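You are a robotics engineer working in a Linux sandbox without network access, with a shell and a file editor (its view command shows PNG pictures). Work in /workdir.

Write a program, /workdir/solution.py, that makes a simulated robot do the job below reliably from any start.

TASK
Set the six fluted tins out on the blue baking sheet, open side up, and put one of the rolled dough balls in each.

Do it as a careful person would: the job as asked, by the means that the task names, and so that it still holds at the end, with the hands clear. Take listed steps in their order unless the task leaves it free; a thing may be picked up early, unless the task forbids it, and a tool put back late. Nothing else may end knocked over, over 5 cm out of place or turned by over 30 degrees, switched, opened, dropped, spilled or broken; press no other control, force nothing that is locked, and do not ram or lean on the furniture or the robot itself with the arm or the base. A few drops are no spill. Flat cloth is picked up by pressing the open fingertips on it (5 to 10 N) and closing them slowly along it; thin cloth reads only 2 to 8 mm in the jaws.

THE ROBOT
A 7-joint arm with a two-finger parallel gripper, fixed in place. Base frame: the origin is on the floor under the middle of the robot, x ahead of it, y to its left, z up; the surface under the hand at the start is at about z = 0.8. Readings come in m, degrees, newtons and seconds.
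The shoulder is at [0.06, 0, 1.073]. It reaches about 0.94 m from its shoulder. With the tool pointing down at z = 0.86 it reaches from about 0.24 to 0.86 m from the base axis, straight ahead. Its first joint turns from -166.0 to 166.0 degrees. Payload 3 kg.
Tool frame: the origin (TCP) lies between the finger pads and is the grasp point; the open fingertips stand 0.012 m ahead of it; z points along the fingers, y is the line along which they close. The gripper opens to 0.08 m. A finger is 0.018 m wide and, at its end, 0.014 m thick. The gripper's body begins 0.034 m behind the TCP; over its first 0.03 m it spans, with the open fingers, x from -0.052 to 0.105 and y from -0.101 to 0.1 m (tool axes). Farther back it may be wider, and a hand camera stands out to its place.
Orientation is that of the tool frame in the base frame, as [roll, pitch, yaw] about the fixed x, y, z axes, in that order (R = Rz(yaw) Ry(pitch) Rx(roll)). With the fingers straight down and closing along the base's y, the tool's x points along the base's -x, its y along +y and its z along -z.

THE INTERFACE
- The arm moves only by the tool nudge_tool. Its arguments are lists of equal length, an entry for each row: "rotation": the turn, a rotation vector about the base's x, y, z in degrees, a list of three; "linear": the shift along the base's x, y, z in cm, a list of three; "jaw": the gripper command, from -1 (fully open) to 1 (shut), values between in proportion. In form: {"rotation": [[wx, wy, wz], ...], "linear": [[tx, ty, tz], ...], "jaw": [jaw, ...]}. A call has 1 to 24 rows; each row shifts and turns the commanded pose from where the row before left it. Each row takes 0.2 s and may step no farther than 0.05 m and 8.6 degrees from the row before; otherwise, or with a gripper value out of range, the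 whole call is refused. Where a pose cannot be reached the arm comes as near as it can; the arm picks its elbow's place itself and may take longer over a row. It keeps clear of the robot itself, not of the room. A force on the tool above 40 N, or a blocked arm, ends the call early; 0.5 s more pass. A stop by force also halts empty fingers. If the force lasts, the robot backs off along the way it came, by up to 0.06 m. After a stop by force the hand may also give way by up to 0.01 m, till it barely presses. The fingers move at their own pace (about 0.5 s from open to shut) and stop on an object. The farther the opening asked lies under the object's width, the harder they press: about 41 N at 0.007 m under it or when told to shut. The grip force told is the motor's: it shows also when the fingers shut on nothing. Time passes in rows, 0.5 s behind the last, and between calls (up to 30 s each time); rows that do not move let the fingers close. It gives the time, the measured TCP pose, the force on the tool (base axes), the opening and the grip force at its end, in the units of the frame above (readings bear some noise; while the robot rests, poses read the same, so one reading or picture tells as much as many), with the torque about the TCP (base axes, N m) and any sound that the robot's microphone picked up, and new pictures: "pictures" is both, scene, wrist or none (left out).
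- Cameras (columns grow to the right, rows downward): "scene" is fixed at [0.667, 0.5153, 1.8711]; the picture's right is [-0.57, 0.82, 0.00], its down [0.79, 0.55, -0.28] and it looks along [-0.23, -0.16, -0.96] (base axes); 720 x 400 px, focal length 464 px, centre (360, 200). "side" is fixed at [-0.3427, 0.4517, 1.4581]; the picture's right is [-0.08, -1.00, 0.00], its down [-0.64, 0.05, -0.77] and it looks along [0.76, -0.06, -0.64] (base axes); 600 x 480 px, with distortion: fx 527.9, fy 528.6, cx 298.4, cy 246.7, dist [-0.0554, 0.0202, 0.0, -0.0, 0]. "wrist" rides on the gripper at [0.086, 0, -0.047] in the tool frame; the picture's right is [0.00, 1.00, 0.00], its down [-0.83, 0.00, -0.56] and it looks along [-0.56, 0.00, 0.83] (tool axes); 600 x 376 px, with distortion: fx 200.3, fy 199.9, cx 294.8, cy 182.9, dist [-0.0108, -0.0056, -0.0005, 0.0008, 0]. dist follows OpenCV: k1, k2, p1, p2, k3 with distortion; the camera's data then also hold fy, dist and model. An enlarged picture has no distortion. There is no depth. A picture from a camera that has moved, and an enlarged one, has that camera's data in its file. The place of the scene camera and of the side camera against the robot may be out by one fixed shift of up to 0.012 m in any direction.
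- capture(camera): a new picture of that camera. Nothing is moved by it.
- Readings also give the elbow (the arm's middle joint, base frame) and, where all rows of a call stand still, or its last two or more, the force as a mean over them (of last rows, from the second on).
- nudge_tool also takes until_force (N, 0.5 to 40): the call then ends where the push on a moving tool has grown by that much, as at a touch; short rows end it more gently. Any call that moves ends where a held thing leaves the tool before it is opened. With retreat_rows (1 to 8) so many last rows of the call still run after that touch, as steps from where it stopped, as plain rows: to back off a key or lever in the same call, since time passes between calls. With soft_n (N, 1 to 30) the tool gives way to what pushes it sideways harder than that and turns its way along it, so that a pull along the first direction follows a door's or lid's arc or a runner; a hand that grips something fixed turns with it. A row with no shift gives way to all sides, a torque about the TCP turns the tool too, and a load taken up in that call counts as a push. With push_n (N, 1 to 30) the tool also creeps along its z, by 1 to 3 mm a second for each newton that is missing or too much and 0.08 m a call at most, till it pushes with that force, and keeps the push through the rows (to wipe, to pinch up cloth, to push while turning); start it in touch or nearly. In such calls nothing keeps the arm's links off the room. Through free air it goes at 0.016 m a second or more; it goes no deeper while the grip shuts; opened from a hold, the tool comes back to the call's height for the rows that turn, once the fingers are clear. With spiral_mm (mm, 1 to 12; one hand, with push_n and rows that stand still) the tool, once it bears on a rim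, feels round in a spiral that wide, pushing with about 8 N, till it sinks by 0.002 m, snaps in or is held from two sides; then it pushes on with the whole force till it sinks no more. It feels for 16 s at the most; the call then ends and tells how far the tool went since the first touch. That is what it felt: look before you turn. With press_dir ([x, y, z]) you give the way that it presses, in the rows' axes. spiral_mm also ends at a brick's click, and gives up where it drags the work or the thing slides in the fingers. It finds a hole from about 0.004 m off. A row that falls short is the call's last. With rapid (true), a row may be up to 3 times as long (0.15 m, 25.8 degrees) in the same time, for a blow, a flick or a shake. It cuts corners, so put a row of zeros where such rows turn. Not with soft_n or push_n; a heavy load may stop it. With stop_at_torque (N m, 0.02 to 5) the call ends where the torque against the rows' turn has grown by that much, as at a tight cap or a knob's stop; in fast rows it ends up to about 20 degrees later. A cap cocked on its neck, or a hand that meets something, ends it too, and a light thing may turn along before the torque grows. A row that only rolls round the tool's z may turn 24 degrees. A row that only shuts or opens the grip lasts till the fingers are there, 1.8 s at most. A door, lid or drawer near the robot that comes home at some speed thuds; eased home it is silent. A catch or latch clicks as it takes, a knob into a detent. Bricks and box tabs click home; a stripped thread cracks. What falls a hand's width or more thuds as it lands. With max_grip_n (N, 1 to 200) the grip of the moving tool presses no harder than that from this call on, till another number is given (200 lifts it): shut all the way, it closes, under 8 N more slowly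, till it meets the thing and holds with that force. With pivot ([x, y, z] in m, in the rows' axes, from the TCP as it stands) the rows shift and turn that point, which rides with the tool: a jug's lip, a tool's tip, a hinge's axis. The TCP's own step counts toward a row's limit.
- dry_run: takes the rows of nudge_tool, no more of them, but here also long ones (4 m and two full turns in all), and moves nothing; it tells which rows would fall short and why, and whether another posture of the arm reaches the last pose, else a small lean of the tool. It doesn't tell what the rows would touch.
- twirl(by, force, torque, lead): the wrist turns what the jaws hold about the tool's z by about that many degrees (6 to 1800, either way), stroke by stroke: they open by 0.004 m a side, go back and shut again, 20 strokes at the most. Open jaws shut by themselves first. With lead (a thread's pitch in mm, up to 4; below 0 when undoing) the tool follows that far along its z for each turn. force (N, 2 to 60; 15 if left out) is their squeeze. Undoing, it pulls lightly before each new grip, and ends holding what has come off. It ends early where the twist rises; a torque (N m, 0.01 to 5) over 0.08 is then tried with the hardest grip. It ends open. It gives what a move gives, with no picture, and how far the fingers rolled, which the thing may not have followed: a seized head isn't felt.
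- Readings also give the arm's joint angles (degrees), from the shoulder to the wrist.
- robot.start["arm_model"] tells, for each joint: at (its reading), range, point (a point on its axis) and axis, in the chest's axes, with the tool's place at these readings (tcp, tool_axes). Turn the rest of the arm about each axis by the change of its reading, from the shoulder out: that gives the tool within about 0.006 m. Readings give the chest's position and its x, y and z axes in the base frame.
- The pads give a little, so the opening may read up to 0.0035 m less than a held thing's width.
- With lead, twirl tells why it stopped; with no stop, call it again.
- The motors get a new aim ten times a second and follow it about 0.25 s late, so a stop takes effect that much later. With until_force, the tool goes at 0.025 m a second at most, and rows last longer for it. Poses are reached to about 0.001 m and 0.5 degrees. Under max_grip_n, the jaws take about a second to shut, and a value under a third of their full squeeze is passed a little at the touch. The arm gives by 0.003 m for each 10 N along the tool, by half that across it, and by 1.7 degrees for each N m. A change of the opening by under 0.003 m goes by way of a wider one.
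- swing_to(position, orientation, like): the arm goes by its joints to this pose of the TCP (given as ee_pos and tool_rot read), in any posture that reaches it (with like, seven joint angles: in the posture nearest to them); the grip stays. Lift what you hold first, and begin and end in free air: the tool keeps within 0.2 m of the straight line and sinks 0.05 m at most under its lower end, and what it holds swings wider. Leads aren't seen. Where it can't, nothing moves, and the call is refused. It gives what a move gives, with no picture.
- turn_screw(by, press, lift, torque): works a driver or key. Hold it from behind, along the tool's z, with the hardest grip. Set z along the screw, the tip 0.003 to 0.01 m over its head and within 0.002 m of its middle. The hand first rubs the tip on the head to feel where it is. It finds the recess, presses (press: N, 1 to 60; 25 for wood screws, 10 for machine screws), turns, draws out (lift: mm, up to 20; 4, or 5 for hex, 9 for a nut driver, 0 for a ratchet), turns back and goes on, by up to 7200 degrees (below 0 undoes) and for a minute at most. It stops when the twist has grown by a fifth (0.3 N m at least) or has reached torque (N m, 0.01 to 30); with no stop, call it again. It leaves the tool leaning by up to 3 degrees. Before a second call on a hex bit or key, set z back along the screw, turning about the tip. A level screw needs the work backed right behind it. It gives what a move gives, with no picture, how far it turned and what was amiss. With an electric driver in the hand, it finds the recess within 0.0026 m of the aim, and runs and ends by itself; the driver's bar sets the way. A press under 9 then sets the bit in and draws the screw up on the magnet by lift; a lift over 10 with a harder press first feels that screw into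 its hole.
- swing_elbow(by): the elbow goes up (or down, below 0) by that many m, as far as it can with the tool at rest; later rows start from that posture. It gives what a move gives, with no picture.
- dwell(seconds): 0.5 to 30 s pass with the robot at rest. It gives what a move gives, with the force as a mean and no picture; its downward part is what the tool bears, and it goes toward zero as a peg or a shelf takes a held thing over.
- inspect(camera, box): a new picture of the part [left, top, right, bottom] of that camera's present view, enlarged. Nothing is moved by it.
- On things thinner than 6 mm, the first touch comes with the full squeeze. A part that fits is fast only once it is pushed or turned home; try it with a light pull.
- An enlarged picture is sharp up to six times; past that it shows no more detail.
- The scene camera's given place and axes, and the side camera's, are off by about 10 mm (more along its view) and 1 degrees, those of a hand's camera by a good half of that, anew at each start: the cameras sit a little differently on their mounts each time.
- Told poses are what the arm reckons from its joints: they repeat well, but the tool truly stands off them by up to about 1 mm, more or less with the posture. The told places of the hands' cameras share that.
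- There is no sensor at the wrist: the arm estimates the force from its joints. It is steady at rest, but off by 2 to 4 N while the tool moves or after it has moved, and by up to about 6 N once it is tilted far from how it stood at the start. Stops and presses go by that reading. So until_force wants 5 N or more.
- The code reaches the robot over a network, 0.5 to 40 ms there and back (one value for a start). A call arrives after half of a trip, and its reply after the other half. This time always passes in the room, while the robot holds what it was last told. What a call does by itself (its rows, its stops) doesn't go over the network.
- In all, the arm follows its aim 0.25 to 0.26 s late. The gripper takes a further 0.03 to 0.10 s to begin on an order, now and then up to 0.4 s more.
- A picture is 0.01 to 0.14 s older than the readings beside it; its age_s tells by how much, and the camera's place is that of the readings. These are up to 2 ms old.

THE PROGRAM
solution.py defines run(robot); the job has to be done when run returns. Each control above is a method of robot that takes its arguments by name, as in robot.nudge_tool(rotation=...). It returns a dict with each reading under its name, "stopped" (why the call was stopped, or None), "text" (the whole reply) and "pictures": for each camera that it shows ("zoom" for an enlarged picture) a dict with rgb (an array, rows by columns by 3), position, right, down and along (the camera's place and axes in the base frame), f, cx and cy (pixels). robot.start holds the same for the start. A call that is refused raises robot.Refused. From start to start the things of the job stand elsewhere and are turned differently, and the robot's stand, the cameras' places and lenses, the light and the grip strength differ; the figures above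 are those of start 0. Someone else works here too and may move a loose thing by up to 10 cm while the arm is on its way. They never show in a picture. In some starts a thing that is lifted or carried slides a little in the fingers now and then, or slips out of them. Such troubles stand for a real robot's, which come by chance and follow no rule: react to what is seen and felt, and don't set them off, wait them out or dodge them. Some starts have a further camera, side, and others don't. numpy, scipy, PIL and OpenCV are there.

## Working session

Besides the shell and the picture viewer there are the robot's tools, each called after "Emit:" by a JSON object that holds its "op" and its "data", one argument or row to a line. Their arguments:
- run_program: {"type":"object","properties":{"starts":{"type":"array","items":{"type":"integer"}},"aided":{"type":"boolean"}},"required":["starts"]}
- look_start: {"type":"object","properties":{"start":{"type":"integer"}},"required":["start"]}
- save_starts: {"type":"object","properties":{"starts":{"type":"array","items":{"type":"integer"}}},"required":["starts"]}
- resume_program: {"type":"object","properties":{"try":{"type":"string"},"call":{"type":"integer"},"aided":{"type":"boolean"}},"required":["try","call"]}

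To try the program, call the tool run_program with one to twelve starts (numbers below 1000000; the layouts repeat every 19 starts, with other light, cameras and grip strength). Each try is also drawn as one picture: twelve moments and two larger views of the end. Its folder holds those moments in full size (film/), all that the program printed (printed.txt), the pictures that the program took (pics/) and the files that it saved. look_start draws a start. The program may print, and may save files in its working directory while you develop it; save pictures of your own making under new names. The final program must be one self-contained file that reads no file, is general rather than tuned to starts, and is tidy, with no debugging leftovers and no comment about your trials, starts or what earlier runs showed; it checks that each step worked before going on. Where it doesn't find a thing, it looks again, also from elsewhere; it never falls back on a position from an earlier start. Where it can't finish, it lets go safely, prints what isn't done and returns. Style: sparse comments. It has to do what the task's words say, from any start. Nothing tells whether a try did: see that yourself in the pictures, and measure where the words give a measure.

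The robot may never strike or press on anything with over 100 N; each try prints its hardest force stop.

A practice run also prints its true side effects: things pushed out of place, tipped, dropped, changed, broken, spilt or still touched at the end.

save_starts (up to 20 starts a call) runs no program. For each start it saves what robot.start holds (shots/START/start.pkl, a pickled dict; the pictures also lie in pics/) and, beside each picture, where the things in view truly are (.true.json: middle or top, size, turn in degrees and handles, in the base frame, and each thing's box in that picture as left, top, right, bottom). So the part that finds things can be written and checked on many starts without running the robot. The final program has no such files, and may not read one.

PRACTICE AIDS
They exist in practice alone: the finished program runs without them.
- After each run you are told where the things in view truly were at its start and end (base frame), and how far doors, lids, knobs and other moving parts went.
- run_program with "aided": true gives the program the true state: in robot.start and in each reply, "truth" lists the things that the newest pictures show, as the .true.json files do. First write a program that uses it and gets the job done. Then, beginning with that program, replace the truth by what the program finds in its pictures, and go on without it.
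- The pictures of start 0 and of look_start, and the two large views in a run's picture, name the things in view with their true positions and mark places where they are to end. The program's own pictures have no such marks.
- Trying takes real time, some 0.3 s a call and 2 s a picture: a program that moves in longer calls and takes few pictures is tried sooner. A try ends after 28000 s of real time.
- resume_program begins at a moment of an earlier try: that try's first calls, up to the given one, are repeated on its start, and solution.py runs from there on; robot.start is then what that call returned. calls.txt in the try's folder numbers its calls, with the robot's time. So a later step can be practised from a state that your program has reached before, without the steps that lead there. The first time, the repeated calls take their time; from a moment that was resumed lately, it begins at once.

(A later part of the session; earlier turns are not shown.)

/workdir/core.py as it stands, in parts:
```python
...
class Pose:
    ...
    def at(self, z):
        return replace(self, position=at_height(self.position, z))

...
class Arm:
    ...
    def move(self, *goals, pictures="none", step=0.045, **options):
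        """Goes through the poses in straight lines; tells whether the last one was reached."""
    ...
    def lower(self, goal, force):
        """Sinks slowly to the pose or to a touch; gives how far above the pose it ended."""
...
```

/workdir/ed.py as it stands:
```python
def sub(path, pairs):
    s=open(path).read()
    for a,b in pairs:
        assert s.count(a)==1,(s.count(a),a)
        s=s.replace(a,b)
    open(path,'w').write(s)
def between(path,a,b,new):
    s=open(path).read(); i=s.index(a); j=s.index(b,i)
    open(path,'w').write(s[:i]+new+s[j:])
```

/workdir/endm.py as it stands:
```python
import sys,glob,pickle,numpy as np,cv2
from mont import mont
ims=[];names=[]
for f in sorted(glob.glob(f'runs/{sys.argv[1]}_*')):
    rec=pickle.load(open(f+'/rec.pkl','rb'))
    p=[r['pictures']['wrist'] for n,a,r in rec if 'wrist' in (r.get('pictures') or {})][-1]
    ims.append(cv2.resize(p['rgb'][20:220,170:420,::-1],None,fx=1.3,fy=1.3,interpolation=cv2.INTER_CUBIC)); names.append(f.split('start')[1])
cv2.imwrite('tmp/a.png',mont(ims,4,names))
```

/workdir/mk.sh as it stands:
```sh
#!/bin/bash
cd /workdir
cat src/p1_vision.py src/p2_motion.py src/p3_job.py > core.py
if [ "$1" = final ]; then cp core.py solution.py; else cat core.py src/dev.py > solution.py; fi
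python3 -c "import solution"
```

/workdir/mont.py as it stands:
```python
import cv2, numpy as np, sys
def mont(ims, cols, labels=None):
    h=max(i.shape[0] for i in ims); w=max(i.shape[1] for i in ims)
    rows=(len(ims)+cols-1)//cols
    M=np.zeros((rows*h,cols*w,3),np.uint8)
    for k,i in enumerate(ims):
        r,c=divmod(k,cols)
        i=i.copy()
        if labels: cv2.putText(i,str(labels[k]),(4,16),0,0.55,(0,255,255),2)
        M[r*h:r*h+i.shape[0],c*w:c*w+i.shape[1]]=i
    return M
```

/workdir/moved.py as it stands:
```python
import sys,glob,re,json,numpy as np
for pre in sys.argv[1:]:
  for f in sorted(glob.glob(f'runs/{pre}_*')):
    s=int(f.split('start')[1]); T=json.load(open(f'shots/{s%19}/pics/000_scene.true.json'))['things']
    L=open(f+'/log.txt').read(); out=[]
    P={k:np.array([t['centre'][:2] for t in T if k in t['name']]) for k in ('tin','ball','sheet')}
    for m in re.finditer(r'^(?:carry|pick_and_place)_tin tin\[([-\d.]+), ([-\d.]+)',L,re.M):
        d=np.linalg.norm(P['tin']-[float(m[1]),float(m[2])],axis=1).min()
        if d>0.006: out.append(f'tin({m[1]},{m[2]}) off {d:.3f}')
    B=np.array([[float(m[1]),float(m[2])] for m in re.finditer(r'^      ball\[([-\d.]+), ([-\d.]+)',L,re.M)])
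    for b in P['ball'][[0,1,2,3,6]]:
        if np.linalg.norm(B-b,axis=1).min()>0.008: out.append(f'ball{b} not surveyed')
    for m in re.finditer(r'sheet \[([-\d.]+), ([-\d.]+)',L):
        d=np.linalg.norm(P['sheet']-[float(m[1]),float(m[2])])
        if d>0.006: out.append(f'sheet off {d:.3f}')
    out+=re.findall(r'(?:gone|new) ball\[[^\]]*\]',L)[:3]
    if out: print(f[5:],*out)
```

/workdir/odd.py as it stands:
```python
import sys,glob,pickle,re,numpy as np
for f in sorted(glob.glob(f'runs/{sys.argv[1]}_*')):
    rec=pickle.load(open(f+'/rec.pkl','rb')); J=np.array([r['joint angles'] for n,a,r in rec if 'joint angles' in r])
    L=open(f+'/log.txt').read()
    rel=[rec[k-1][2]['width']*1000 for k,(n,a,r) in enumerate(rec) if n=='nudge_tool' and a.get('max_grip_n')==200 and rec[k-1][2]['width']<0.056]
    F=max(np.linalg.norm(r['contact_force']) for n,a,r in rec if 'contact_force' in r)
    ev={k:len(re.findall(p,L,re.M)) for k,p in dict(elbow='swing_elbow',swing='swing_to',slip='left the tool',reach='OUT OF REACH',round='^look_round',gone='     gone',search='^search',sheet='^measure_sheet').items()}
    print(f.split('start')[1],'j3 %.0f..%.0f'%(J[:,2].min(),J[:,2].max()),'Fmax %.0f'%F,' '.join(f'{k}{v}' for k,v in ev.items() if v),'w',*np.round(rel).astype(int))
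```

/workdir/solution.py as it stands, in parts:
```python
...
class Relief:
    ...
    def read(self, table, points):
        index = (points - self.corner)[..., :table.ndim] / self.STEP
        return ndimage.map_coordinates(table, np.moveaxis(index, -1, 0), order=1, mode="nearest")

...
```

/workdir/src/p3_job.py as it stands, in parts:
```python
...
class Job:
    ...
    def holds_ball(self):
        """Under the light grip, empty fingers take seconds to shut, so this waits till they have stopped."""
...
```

```bash
cd /workdir; python3 odd.py 020; python3 moved.py 020; cat runs/020_*/log.txt | grep ^SHARE | awk '{print $2,$3}' | sort | uniq -c; for r in 114 121 125; do echo == $r; grep -n "^carry_tin\|  new tin\|gone\|^look\|^search\|left the\|SHARE tin [0-9.]*[1-9]" runs/020_start$r/log.txt | cut -c1-110; done; python3 endm.py 020
```

```text
114 j3 -42..42 Fmax 4 elbow9 round1 gone1 sheet1 w 45 38 42 35 38 41 33
116 j3 -30..33 Fmax 3 elbow6 round1 gone1 sheet1 w 38 44 35 38 38 36
118 j3 -38..32 Fmax 4 elbow11 sheet1 w 38 40 33 36 38 33
121 j3 -29..32 Fmax 4 elbow6 slip1 search1 sheet1 w 31 41 42 33 35 38 38
123 j3 -24..46 Fmax 5 elbow7 sheet1 w 37 44 36 36 39 34
125 j3 -40..30 Fmax 4 elbow8 gone1 search1 sheet1 w 43 39 41 42 33 41 40 36
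127 j3 -36..32 Fmax 5 elbow9 sheet1 w 38 40 33 40 40 34
129 j3 -36..87 Fmax 4 elbow5 sheet1 w 40 44 34 38 37 35
131 j3 -30..52 Fmax 3 elbow5 swing1 sheet1 w 40 45 33 37 41 36
134 j3 -57..37 Fmax 4 elbow8 sheet1 w 38 43 36 40 39 38
59 j3 -36..37 Fmax 4 elbow8 sheet1 w 41 45 33 40 38 36
71 j3 -28..32 Fmax 3 elbow9 round1 sheet1 w 40 44 33 38 38 36
020_start114 tin(0.5619,0.5012) off 0.086
020_start116 tin(0.3998,-0.6309) off 0.087
020_start121 tin(0.5927,0.4498) off 0.016
020_start125 tin(0.7063,-0.0119) off 0.047 tin(0.7033,-0.0167) off 0.042
     63 ball 0.00
      6 ball 0.01
      1 ball 0.03
      1 ball 0.04
      1 ball 0.05
     72 tin 0.00
      1 tin 0.03
      1 tin 0.07
      1 tin 0.91
      1 tin 1.00
== 114
39:carry_tin tin[0.6059, 0.3343, 0.8258] r=0.0320 lean=12 n=6 pose[0.6059, 0.3343, 0.8226] yaw=-19 rel=-50 til
51:     new tin[0.6323, 0.09, 0.8261] r=0.0317 lean=2 n=1
60:carry_tin tin[0.6246, 0.4425, 0.8301] r=0.0316 lean=1 n=6 pose[0.6246, 0.4425, 0.8261] yaw=-27 rel=-65 tilt
72:     new tin[0.7035, 0.16, 0.8251] r=0.0317 lean=2 n=1
80:carry_tin tin[0.5088, 0.4211, 0.829] r=0.0320 lean=2 n=6 pose[0.5088, 0.4211, 0.825] yaw=-37 rel=-80 tilt=0
92:     new tin[0.5646, 0.1552, 0.8265] r=0.0317 lean=3 n=1
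100:carry_tin tin[0.6977, 0.5048, 0.8294] r=0.0320 lean=1 n=5 pose[0.6977, 0.5048, 0.8254] yaw=3 rel=-35 tilt=
112:     new tin[0.7755, 0.2359, 0.8254] r=0.0317 lean=1 n=1
119:SHARE tin 0.91 tilt 10
121:look_round [0.6213, 0.5711, 0.8285]
122:look_at [0.6213, 0.5711, 0.8285] 0.2000  
125:     gone tin[0.6213, 0.5711, 0.8285] r=0.0318 lean=1 n=6
126:     new tin[0.5614, 0.5014, 0.8296] r=0.0318 lean=1 n=1
127:look_at [0.6213, 0.5711, 0.8285] 0.2000  
139:carry_tin tin[0.5619, 0.5012, 0.8297] r=0.0318 lean=2 n=3 pose[0.5619, 0.5012, 0.8257] yaw=190 rel=145 til
151:     new tin[0.637, 0.2271, 0.8257] r=0.0317 lean=1 n=1
159:carry_tin tin[0.5448, 0.6269, 0.8214] r=0.0317 lean=2 n=3 pose[0.5448, 0.6269, 0.8174] yaw=187 rel=135 til
171:     new tin[0.7113, 0.2986, 0.8261] r=0.0317 lean=1 n=1
304:look_at [0.67, 0.1925, 0.804] 0.3600 
== 121
38:carry_tin tin[0.5952, 0.2586, 0.8278] r=0.0316 lean=11 n=6 pose[0.5952, 0.2586, 0.8238] yaw=-19 rel=-45 til
50:     new tin[0.6341, 0.0198, 0.8263] r=0.0317 lean=3 n=1
59:carry_tin tin[0.5381, 0.3534, 0.8317] r=0.0315 lean=1 n=6 pose[0.5381, 0.3534, 0.8277] yaw=-44 rel=-80 tilt
71:     new tin[0.7038, 0.094, 0.8261] r=0.0317 lean=2 n=1
80:carry_tin tin[0.6223, 0.375, 0.8327] r=0.0314 lean=1 n=6 pose[0.6223, 0.375, 0.8287] yaw=-11 rel=-45 tilt=0
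92:     new tin[0.7735, 0.1711, 0.8267] r=0.0317 lean=6 n=1
101:carry_tin tin[0.3242, 0.3246, 0.8235] r=0.0316 lean=1 n=3 pose[0.3242, 0.3246, 0.8195] yaw=-49 rel=-100 ti
113:     new tin[0.562, 0.0853, 0.8259] r=0.0317 lean=2 n=1
121:carry_tin tin[0.686, 0.436, 0.8317] r=0.0314 lean=2 n=5 pose[0.686, 0.436, 0.8277] yaw=-5 rel=-40 tilt=0 L
133:     new tin[0.6317, 0.1586, 0.8262] r=0.0317 lean=2 n=1
141:carry_tin tin[0.5887, 0.4645, 0.8324] r=0.0312 lean=1 n=6 pose[0.5887, 0.4645, 0.8284] yaw=16 rel=-25 tilt
146:  #68 t=137.7 rows=8 [0.6539, 0.3299, 0.8656] w=0.0312 ff=0.0 F [-1.1, -0.8, -2.1] j7=16 {'pictures': 'wri
151:     new tin[0.5926, 0.4527, 0.8289] r=0.0317 lean=1 n=1
152:search [3] 
160:carry_tin tin[0.5927, 0.4498, 0.8317] r=0.0315 lean=0 n=2 pose[0.5927, 0.4498, 0.8277] yaw=15 rel=-25 tilt
172:     new tin[0.7012, 0.2343, 0.8278] r=0.0317 lean=2 n=1
306:look_at [0.6672, 0.1264, 0.804] 0.3600 
== 125
39:carry_tin tin[0.6714, -0.0436, 0.8294] r=0.0315 lean=1 n=6 pose[0.6714, -0.0436, 0.8254] yaw=-89 rel=-85 ti
51:     new tin[0.5106, -0.3395, 0.8247] r=0.0316 lean=2 n=1
60:carry_tin tin[0.7555, -0.0795, 0.8297] r=0.0315 lean=1 n=6 pose[0.7555, -0.0795, 0.8257] yaw=-57 rel=-50 ti
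72:     new tin[0.611, -0.3391, 0.8248] r=0.0316 lean=2 n=1
81:carry_tin tin[0.8433, -0.0796, 0.8299] r=0.0315 lean=1 n=5 pose[0.8433, -0.0796, 0.8259] yaw=-61 rel=-55 ti
93:     new tin[0.7095, -0.3372, 0.8244] r=0.0316 lean=2 n=1
102:carry_tin tin[0.5229, 0.0902, 0.8216] r=0.0315 lean=1 n=3 pose[0.5229, 0.0902, 0.8176] yaw=-84 rel=-95 til
114:     new tin[0.5092, -0.2441, 0.8255] r=0.0317 lean=1 n=1
118:     gone tin[0.7556, 0.0144, 0.8293] r=0.0315 lean=1 n=6
119:     new tin[0.7067, -0.0142, 0.8276] r=0.0317 lean=1 n=1
120:look_at [0.7556, 0.0144, 0.8293] 0.2200
130:carry_tin tin[0.7063, -0.0119, 0.8307] r=0.0312 lean=0 n=3 pose[0.7063, -0.0119, 0.8267] yaw=-41 rel=-40 t
136:     new tin[0.7039, -0.0169, 0.8287] r=0.0317 lean=0 n=1
137:search [3] 
145:carry_tin tin[0.8435, 0.0668, 0.8278] r=0.0315 lean=21 n=4 pose[0.8435, 0.0668, 0.8238] yaw=-80 rel=-85 ti
157:     new tin[0.6058, -0.2474, 0.8245] r=0.0316 lean=2 n=1
165:carry_tin tin[0.7033, -0.0167, 0.83] r=0.0314 lean=0 n=2 pose[0.7033, -0.0167, 0.826] yaw=-96 rel=-95 tilt
177:     new tin[0.7116, -0.2445, 0.8243] r=0.0316 lean=2 n=1
307:look_at [0.61, -0.2905, 0.804] 0.3600 
```

View /workdir/tmp/a.png

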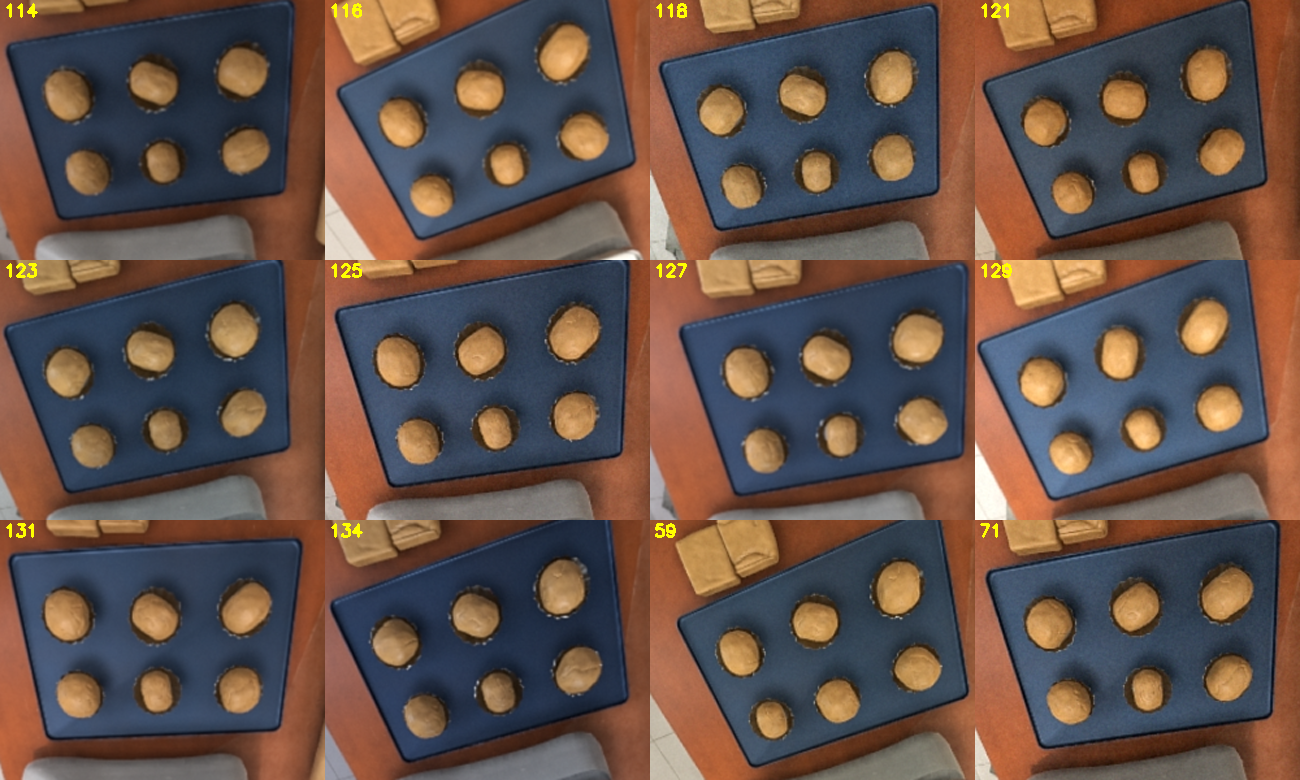

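```bash
cd /workdir && sed -n 124,137p runs/020_start125/log.txt | cut -c1-210; sed -n 141,148p runs/020_start121/log.txt | cut -c1-210; ./mk.sh final; python3 - <<'E'
import ast,re,collections
s=open('/workdir/solution.py').read()
print('lines',s.count('\n'),'max len',max(map(len,s.split('\n'))))
names=collections.Counter(re.findall(r'[A-Za-z_]\w*',s))
t=ast.parse(s)
for n in ast.walk(t):
    if isinstance(n,(ast.FunctionDef,ast.ClassDef)) and names[n.name]<2: print('unused',n.name)
    if isinstance(n,ast.Name) and isinstance(n.ctx,ast.Store) and names[n.id]<2: print('unused var',n.id)
    if isinstance(n,ast.Attribute) and isinstance(n.ctx,ast.Store) and names[n.attr]<2: print('unused attr',n.attr)
    if isinstance(n,ast.alias) and names[(n.asname or n.name).split('.')[-1]]<2: print('unused import',n.name)
for f in ast.walk(t):
    if isinstance(f,ast.FunctionDef):
        loads={n.id for n in ast.walk(f) if isinstance(n,ast.Name) and isinstance(n.ctx,ast.Load)}
        st={n.id for n in ast.walk(f) if isinstance(n,ast.Name) and isinstance(n.ctx,ast.Store)}|{a.arg for a in f.args.args}
        u=st-loads-{'_','self','cls'}
        if u: print(f.name,'unused',u)
print([l.strip() for l in s.split('\n') if '#' in l])
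print(re.findall(r'open\(|print\(.*',s))
E
```

```text
  #56 t=123.1 rows=3 [0.7055, -0.013, 0.8947] w=0.0771 ff=0.0 F [1.8, -0.8, 0.0] j7=39 {'pictures': 'wrist'}  
observe
descend tin[0.7063, -0.0119, 0.8307] r=0.0312 lean=0 n=3 pose[0.7063, -0.0119, 0.8267] yaw=-41 rel=-40 tilt=0 L=0.560 0.0350
  #57 t=124.3 rows=1 [0.7071, -0.0123, 0.8622] w=0.0771 ff=0.1 F [1.3, -0.2, -0.9] j7=39 {'pictures': 'wrist'}  
SHARE tin 0.00 tilt -0
  #58 t=126.4 rows=8 [0.7062, -0.0115, 0.8265] w=0.0771 ff=0.1 F [-0.2, -0.9, 0.1] j7=39 {'until_force': 7}  
carry_tin tin[0.7063, -0.0119, 0.8307] r=0.0312 lean=0 n=3 pose[0.7063, -0.0119, 0.8267] yaw=-41 rel=-40 tilt=0 L=0.560 [0.7755, 0.0277, 0.8281]
  #59 t=127.9 rows=1 [0.7062, -0.0116, 0.8264] w=0.0591 ff=15.1 F [0.0, -0.7, -0.6] j7=39 {'max_grip_n': 15}  
  #60 t=129.3 rows=2 [0.7056, -0.0122, 0.8623] w=0.0390 ff=0.1 F [-0.2, -1.9, -0.1] j7=39 {}  
  #61 t=130.4 rows=1 [0.7055, -0.0122, 0.8623] w=0.0769 ff=0.1 F [0.3, -1.8, -0.2] j7=39 {'max_grip_n': 200}  
  #62 t=131.3 rows=2 [0.7055, -0.0122, 0.9004] w=0.0769 ff=0.1 F [0.0, -1.5, -1.5] j7=39 {'pictures': 'wrist'}  
observe
     new tin[0.7039, -0.0169, 0.8287] r=0.0317 lean=0 n=1
search [3] 
carry_tin tin[0.5887, 0.4645, 0.8324] r=0.0312 lean=1 n=6 pose[0.5887, 0.4645, 0.8284] yaw=16 rel=-25 tilt=0 L=0.617 [0.589, 0.4646, 0.832]
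  #66 t=134.9 rows=1 [0.5887, 0.4644, 0.8272] w=0.0608 ff=13.8 F [-2.5, -0.5, -1.5] j7=29 {'max_grip_n': 15}  
  #67 t=135.9 rows=2 [0.5892, 0.4645, 0.8637] w=0.0608 ff=13.7 F [-2.4, -0.5, -2.4] j7=29 {}  
detour pose[0.5892, 0.4645, 0.8637] yaw=16 rel=-25 tilt=-0 L=0.616 pose[0.7011, 0.234, 0.865] yaw=15 rel=-5 tilt=-0 L=0.595
     bend [0.0, 0.0]
  #68 t=137.7 rows=8 [0.6539, 0.3299, 0.8656] w=0.0312 ff=0.0 F [-1.1, -0.8, -2.1] j7=16 {'pictures': 'wrist'} stopped in row 6: the held thing left the tool; the commanded pose is now the measured one 
observe
  #69 t=138.8 rows=1 [0.6525, 0.3326, 0.8655] w=0.0776 ff=0.0 F [-1.1, -1.4, -2.5] j7=16 {'max_grip_n': 200}  
lines 1151 max len 120
carve unused {'votes'}
["# Sizes as the outlines show them; a tin's place is the middle of its rim.", '# ---------------------------------------------------------------- pictures', '# ---------------------------------------------------------------- the arm', '# ---------------------------------------------------------------- the job', '# ---- finding things', '# ---- planning', '# Heights err on the tall side, so after setbacks a guarded try with less room is allowed.', '# ---- tins', '# ---- dough', '# Fingertips that bear on the board or the sheet would not close.', '# Dough creeps under any firmer grip, and it does not spring back against a fixed opening.', '# ---- the whole']
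['print(f"Not finished: {len(tins)} of {TINS} tins are on the sheet, {filled} of them with a ball.")', 'print("A dough ball that was taken up does not lie in a tin.")', 'print(f"Stopped: {reason}")']
```

```bash
cd /workdir && sed -n '/def move_tin/,$p' solution.py
```

```text
    def move_tin(self, tins):
        source = middle(tins)
        slot = self.free_slot(source)
        _, drop = self.tin_drop(slot - TIN_GRIP_DEPTH * UP, 0, self.arm.pose.yaw)
        if drop is None:
            self.look_round(slot)
            self.measure_sheet()
            return
        plans = [self.tin_grasp(tin, drop.yaw) + (tin,) for tin in tins]
        _, grasp, tin = min(plans, key=lambda p: p[0] + 10 * self.setbacks(p[2].centre) + 15 * apart(p[2].centre, slot)
                            - 100 * (self.sheet.margin(p[2].centre) > 0))
        if grasp is None:
            self.look_round(tin.centre)
            return
        self.arm.aim_jaws(TIN_OPENING)
        self.travel(hover(grasp))
        view = self.observe()
        if self.sheet.margin(tin.centre) > 0 and self.sheet.has_moved(view) and not self.setbacks(tin.centre):
            self.failures.append(tin.centre)
            self.measure_sheet()
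            return
        if tin not in self.things or not self.sighted_well(tin, view) and self.setbacks(tin.centre) < 2:
            self.failures.append(tin.centre)
            self.look_at(tin.centre, 0.22)
            return
        _, grasp = self.tin_grasp(tin, drop.yaw)
        if grasp is None:
            self.look_round(tin.centre)
        elif self.descend(tin, grasp, 0.035):
            self.carry_tin(tin, grasp, source)

    def carry_tin(self, tin, grasp, source):
        arm = self.arm
        arm.set_jaws(0, TIN_GRIP_N)
        self.take_up(tin, grasp)
        level_tilt, depth = self.askew(tin, grasp), tin.centre[2] - arm.pose.position[2]
        if self.holds_tin():
            arm.move(grasp.at(grasp.position[2] + 0.036), step=0.02)
        drop = self.reach_slot(source, level_tilt, depth)
        if drop:
            arm.move(drop.at(drop.position[2] + 0.018))
            if self.holds_tin():
                arm.lower(drop.at(NOMINAL_Z["tin"] - depth - 0.003), 5)
        elif self.holds_tin():
            self.put_back()
        here = arm.pose.position
        self.let_go(TIN_OPENING)
        if not (drop and self.nearest("tin", here, 0.03)):
            self.failures.append(tin.centre)
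            self.search([here, (here + tin.centre) / 2, tin.centre], lambda: len(self.of_kind("tin")) >= TINS)

    def reach_slot(self, source, level_tilt, depth):
        """Carries the tin over a free slot; gives the pose for setting it down there, or None."""
        for _ in range(4):
            slot = self.free_slot(source)
            _, drop = self.tin_drop(slot - depth * UP, level_tilt, self.arm.pose.yaw)
            if drop is None or not self.holds_tin():
                break
            arrived = self.travel(drop.at(drop.position[2] + 0.042))
            if self.sheet.has_moved(self.observe()):
                self.measure_sheet()
            elif arrived and self.holds_tin() and apart(self.free_slot(source), slot) < 0.01:
                return drop
        return None

    # ---- dough

    def holds_ball(self):
        """Under the light grip, empty fingers take seconds to shut, so this waits till they have stopped."""
        for _ in range(10):
            before = self.arm.reading["width"]
            self.arm.move(self.arm.pose)
            if self.arm.reading["width"] > before - 0.001:
                break
        return self.arm.reading["width"] > 0.012

    @property
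    def lost(self):
        """Whether more balls have been taken up than lie in tins."""
        return self.balls_taken > sum(t.filled for t in self.things)

    def strays(self):
        """Where balls that left the fingers have come to lie; they are used first."""
        smallest = 0.88 * min(b.radius for b in self.supply)
        return [b for b in self.of_kind("ball") if self.lost and b not in self.supply and b.radius > smallest]

    def ball_cost(self, ball):
        """Near, small balls well inside the table's edge come first."""
        return (12 * apart(ball.centre, self.sheet.centre) - 35 * self.relief.inset_at(ball.centre)
                + 100 * ball.radius + 8 * self.setbacks(ball.centre))

    def move_ball(self, tins):
        arm = self.arm
        source = middle(self.supply)
        tin = max(tins, key=lambda t: apart(t.centre, source) - self.setbacks(t.centre))
        _, drop = self.ball_drop(tin, 0, arm.pose.yaw)
        if drop is None:
            self.look_round(tin.centre)
            return
        strays = [b for b in self.strays() if self.setbacks(b.centre) < 4]
        balls = strays or sorted([b for b in self.supply if b in self.things], key=self.ball_cost)[:7]
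        if not balls:
            raise Stuck("no dough ball is left")
        plans = [self.ball_grasp(ball, drop.yaw) + (ball,) for ball in balls]
        _, grasp, ball = min(plans, key=lambda p: p[0] + self.ball_cost(p[2]))
        if grasp is None:
            self.look_round(ball.centre)
            return
        arm.aim_jaws(0.08)
        self.travel(hover(grasp))
        view = self.observe()
        if ball not in self.things or ball.outlines[-1][0] is not view and self.setbacks(ball.centre) < 2:
            self.failures.append(ball.centre)
            self.look_at(ball.centre, 0.22)
            return
        _, checked = self.ball_grasp(ball, grasp.yaw, 1 / 5)
        if checked is None:
            self.look_round(ball.centre)
            return
        arm.aim_jaws(self.ball_opening(ball))
        if self.descend(ball, checked, 0.042):
            self.carry_ball(ball, checked, tin)

    def carry_ball(self, ball, grasp, tin):
        arm = self.arm
        opening = arm.reading["width"] + 0.004
        short = arm.pose.position[2] - grasp.position[2]
        if short > 0.0025:
            # Fingertips that bear on the board or the sheet would not close.
            arm.move(arm.pose.at(arm.pose.position[2] + short))
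        # Dough creeps under any firmer grip, and it does not spring back against a fixed opening.
        arm.set_jaws(0, BALL_GRIP_N)
        arm.wait(0.7)
        self.take_up(ball, grasp)
        self.balls_taken += ball in self.supply
        if not arm.move(hover(grasp), step=0.02):
            arm.move(hover(grasp), step=0.02)
        drop = None
        if self.holds_ball():
            tin, drop = self.reach_tin(tin, grasp.tilt)
            if drop:
                arm.move(drop.at(drop.position[2] + 0.025))
                arm.lower(drop, 5)
            elif self.holds_ball():
                self.put_back()
        here = arm.pose.position
        self.let_go(opening)
        if not (drop and tin.filled):
            self.failures.append(ball.centre)
            self.search([here, (here + ball.centre) / 2, ball.centre], lambda: not self.lost or self.strays())

    def reach_tin(self, tin, tilt):
        """Carries the ball over this or another empty tin; gives that tin and the pose for letting go, or None."""
        for _ in range(4):
            _, drop = self.ball_drop(tin, tilt, self.arm.pose.yaw)
            if drop is None:
                break
            arrived = self.travel(drop.at(drop.position[2] + 0.05))
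            self.observe()
            if not self.holds_ball():
                break
            if tin not in self.things or tin.filled:
                self.measure_sheet()
                if not self.empty_tins():
                    break
                tin = min(self.empty_tins(), key=lambda t: apart(t.centre, self.arm.pose.position))
            elif arrived and apart(tin.centre, drop.position) < 0.015:
                return tin, replace(drop, position=at_height(tin.centre, drop.position[2]))
        return tin, None

    # ---- the whole

    def empty_tins(self):
        return [t for t in self.of_kind("tin") if self.in_place(t) and not t.filled]

    def finished(self):
        return sum(t.filled and self.in_place(t) for t in self.of_kind("tin")) >= TINS

    def work(self):
        self.survey()
        home = middle(self.of_kind("tin"))
        searches = 0
        for _ in range(45):
            tins = self.of_kind("tin")
            loose = [t for t in tins if not self.in_place(t) and self.setbacks(t.centre) < 5]
            if loose and len(tins) - len(loose) < TINS:
                self.move_tin(loose)
            elif len(tins) < TINS and searches < 2:
                searches += 1
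                self.measure_sheet()
                self.search([home, middle(self.supply)] + list(rings(home, [0.2])[::8, 0]),
                            lambda: len(self.of_kind("tin")) >= TINS)
            elif self.empty_tins():
                self.move_ball(self.empty_tins())
            else:
                self.measure_sheet()
                if self.finished() or searches >= 2 and not self.empty_tins():
                    return

    def withdraw(self):
        """Sets down what is still in the hand and lifts the open hand clear."""
        if self.held:
            self.put_back()
        self.arm.set_jaws(0.08)
        here = self.arm.pose
        self.arm.move(here.at(max(here.position[2], TABLE + 0.2)))

    def report(self):
        tins = [t for t in self.of_kind("tin") if self.sheet and self.in_place(t)]
        filled = sum(t.filled for t in tins)
        if filled < TINS:
            print(f"Not finished: {len(tins)} of {TINS} tins are on the sheet, {filled} of them with a ball.")
        if self.lost:
            print("A dough ball that was taken up does not lie in a tin.")


def run(robot):
    job = Job(robot)
    try:
        job.work()
    except (Stuck, robot.Refused) as reason:
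        print(f"Stopped: {reason}")
    job.withdraw()
    job.report()
```

```bash
cd /workdir && python3 - <<'E'
from ed import *
sub('src/p3_job.py',[
('''                arm.move(drop.at(drop.position[2] + 0.025))
                arm.lower(drop, 5)
''','''                if arm.move(drop.at(drop.position[2] + 0.025)) or self.holds_ball():
                    arm.lower(drop, 5)
'''),
('''        """Where balls that left the fingers have come to lie; they are used first."""''',
 '''        """Balls that left the fingers and lie outside the supply; they are used first."""'''),
])
E
./mk.sh final; cmp core.py solution.py && grep -c "DEV\|_log\|pickle" solution.py; md5sum solution.py
```

```text
0
efe238abe0d7dc41a0a8e95afdb0491a  solution.py
```

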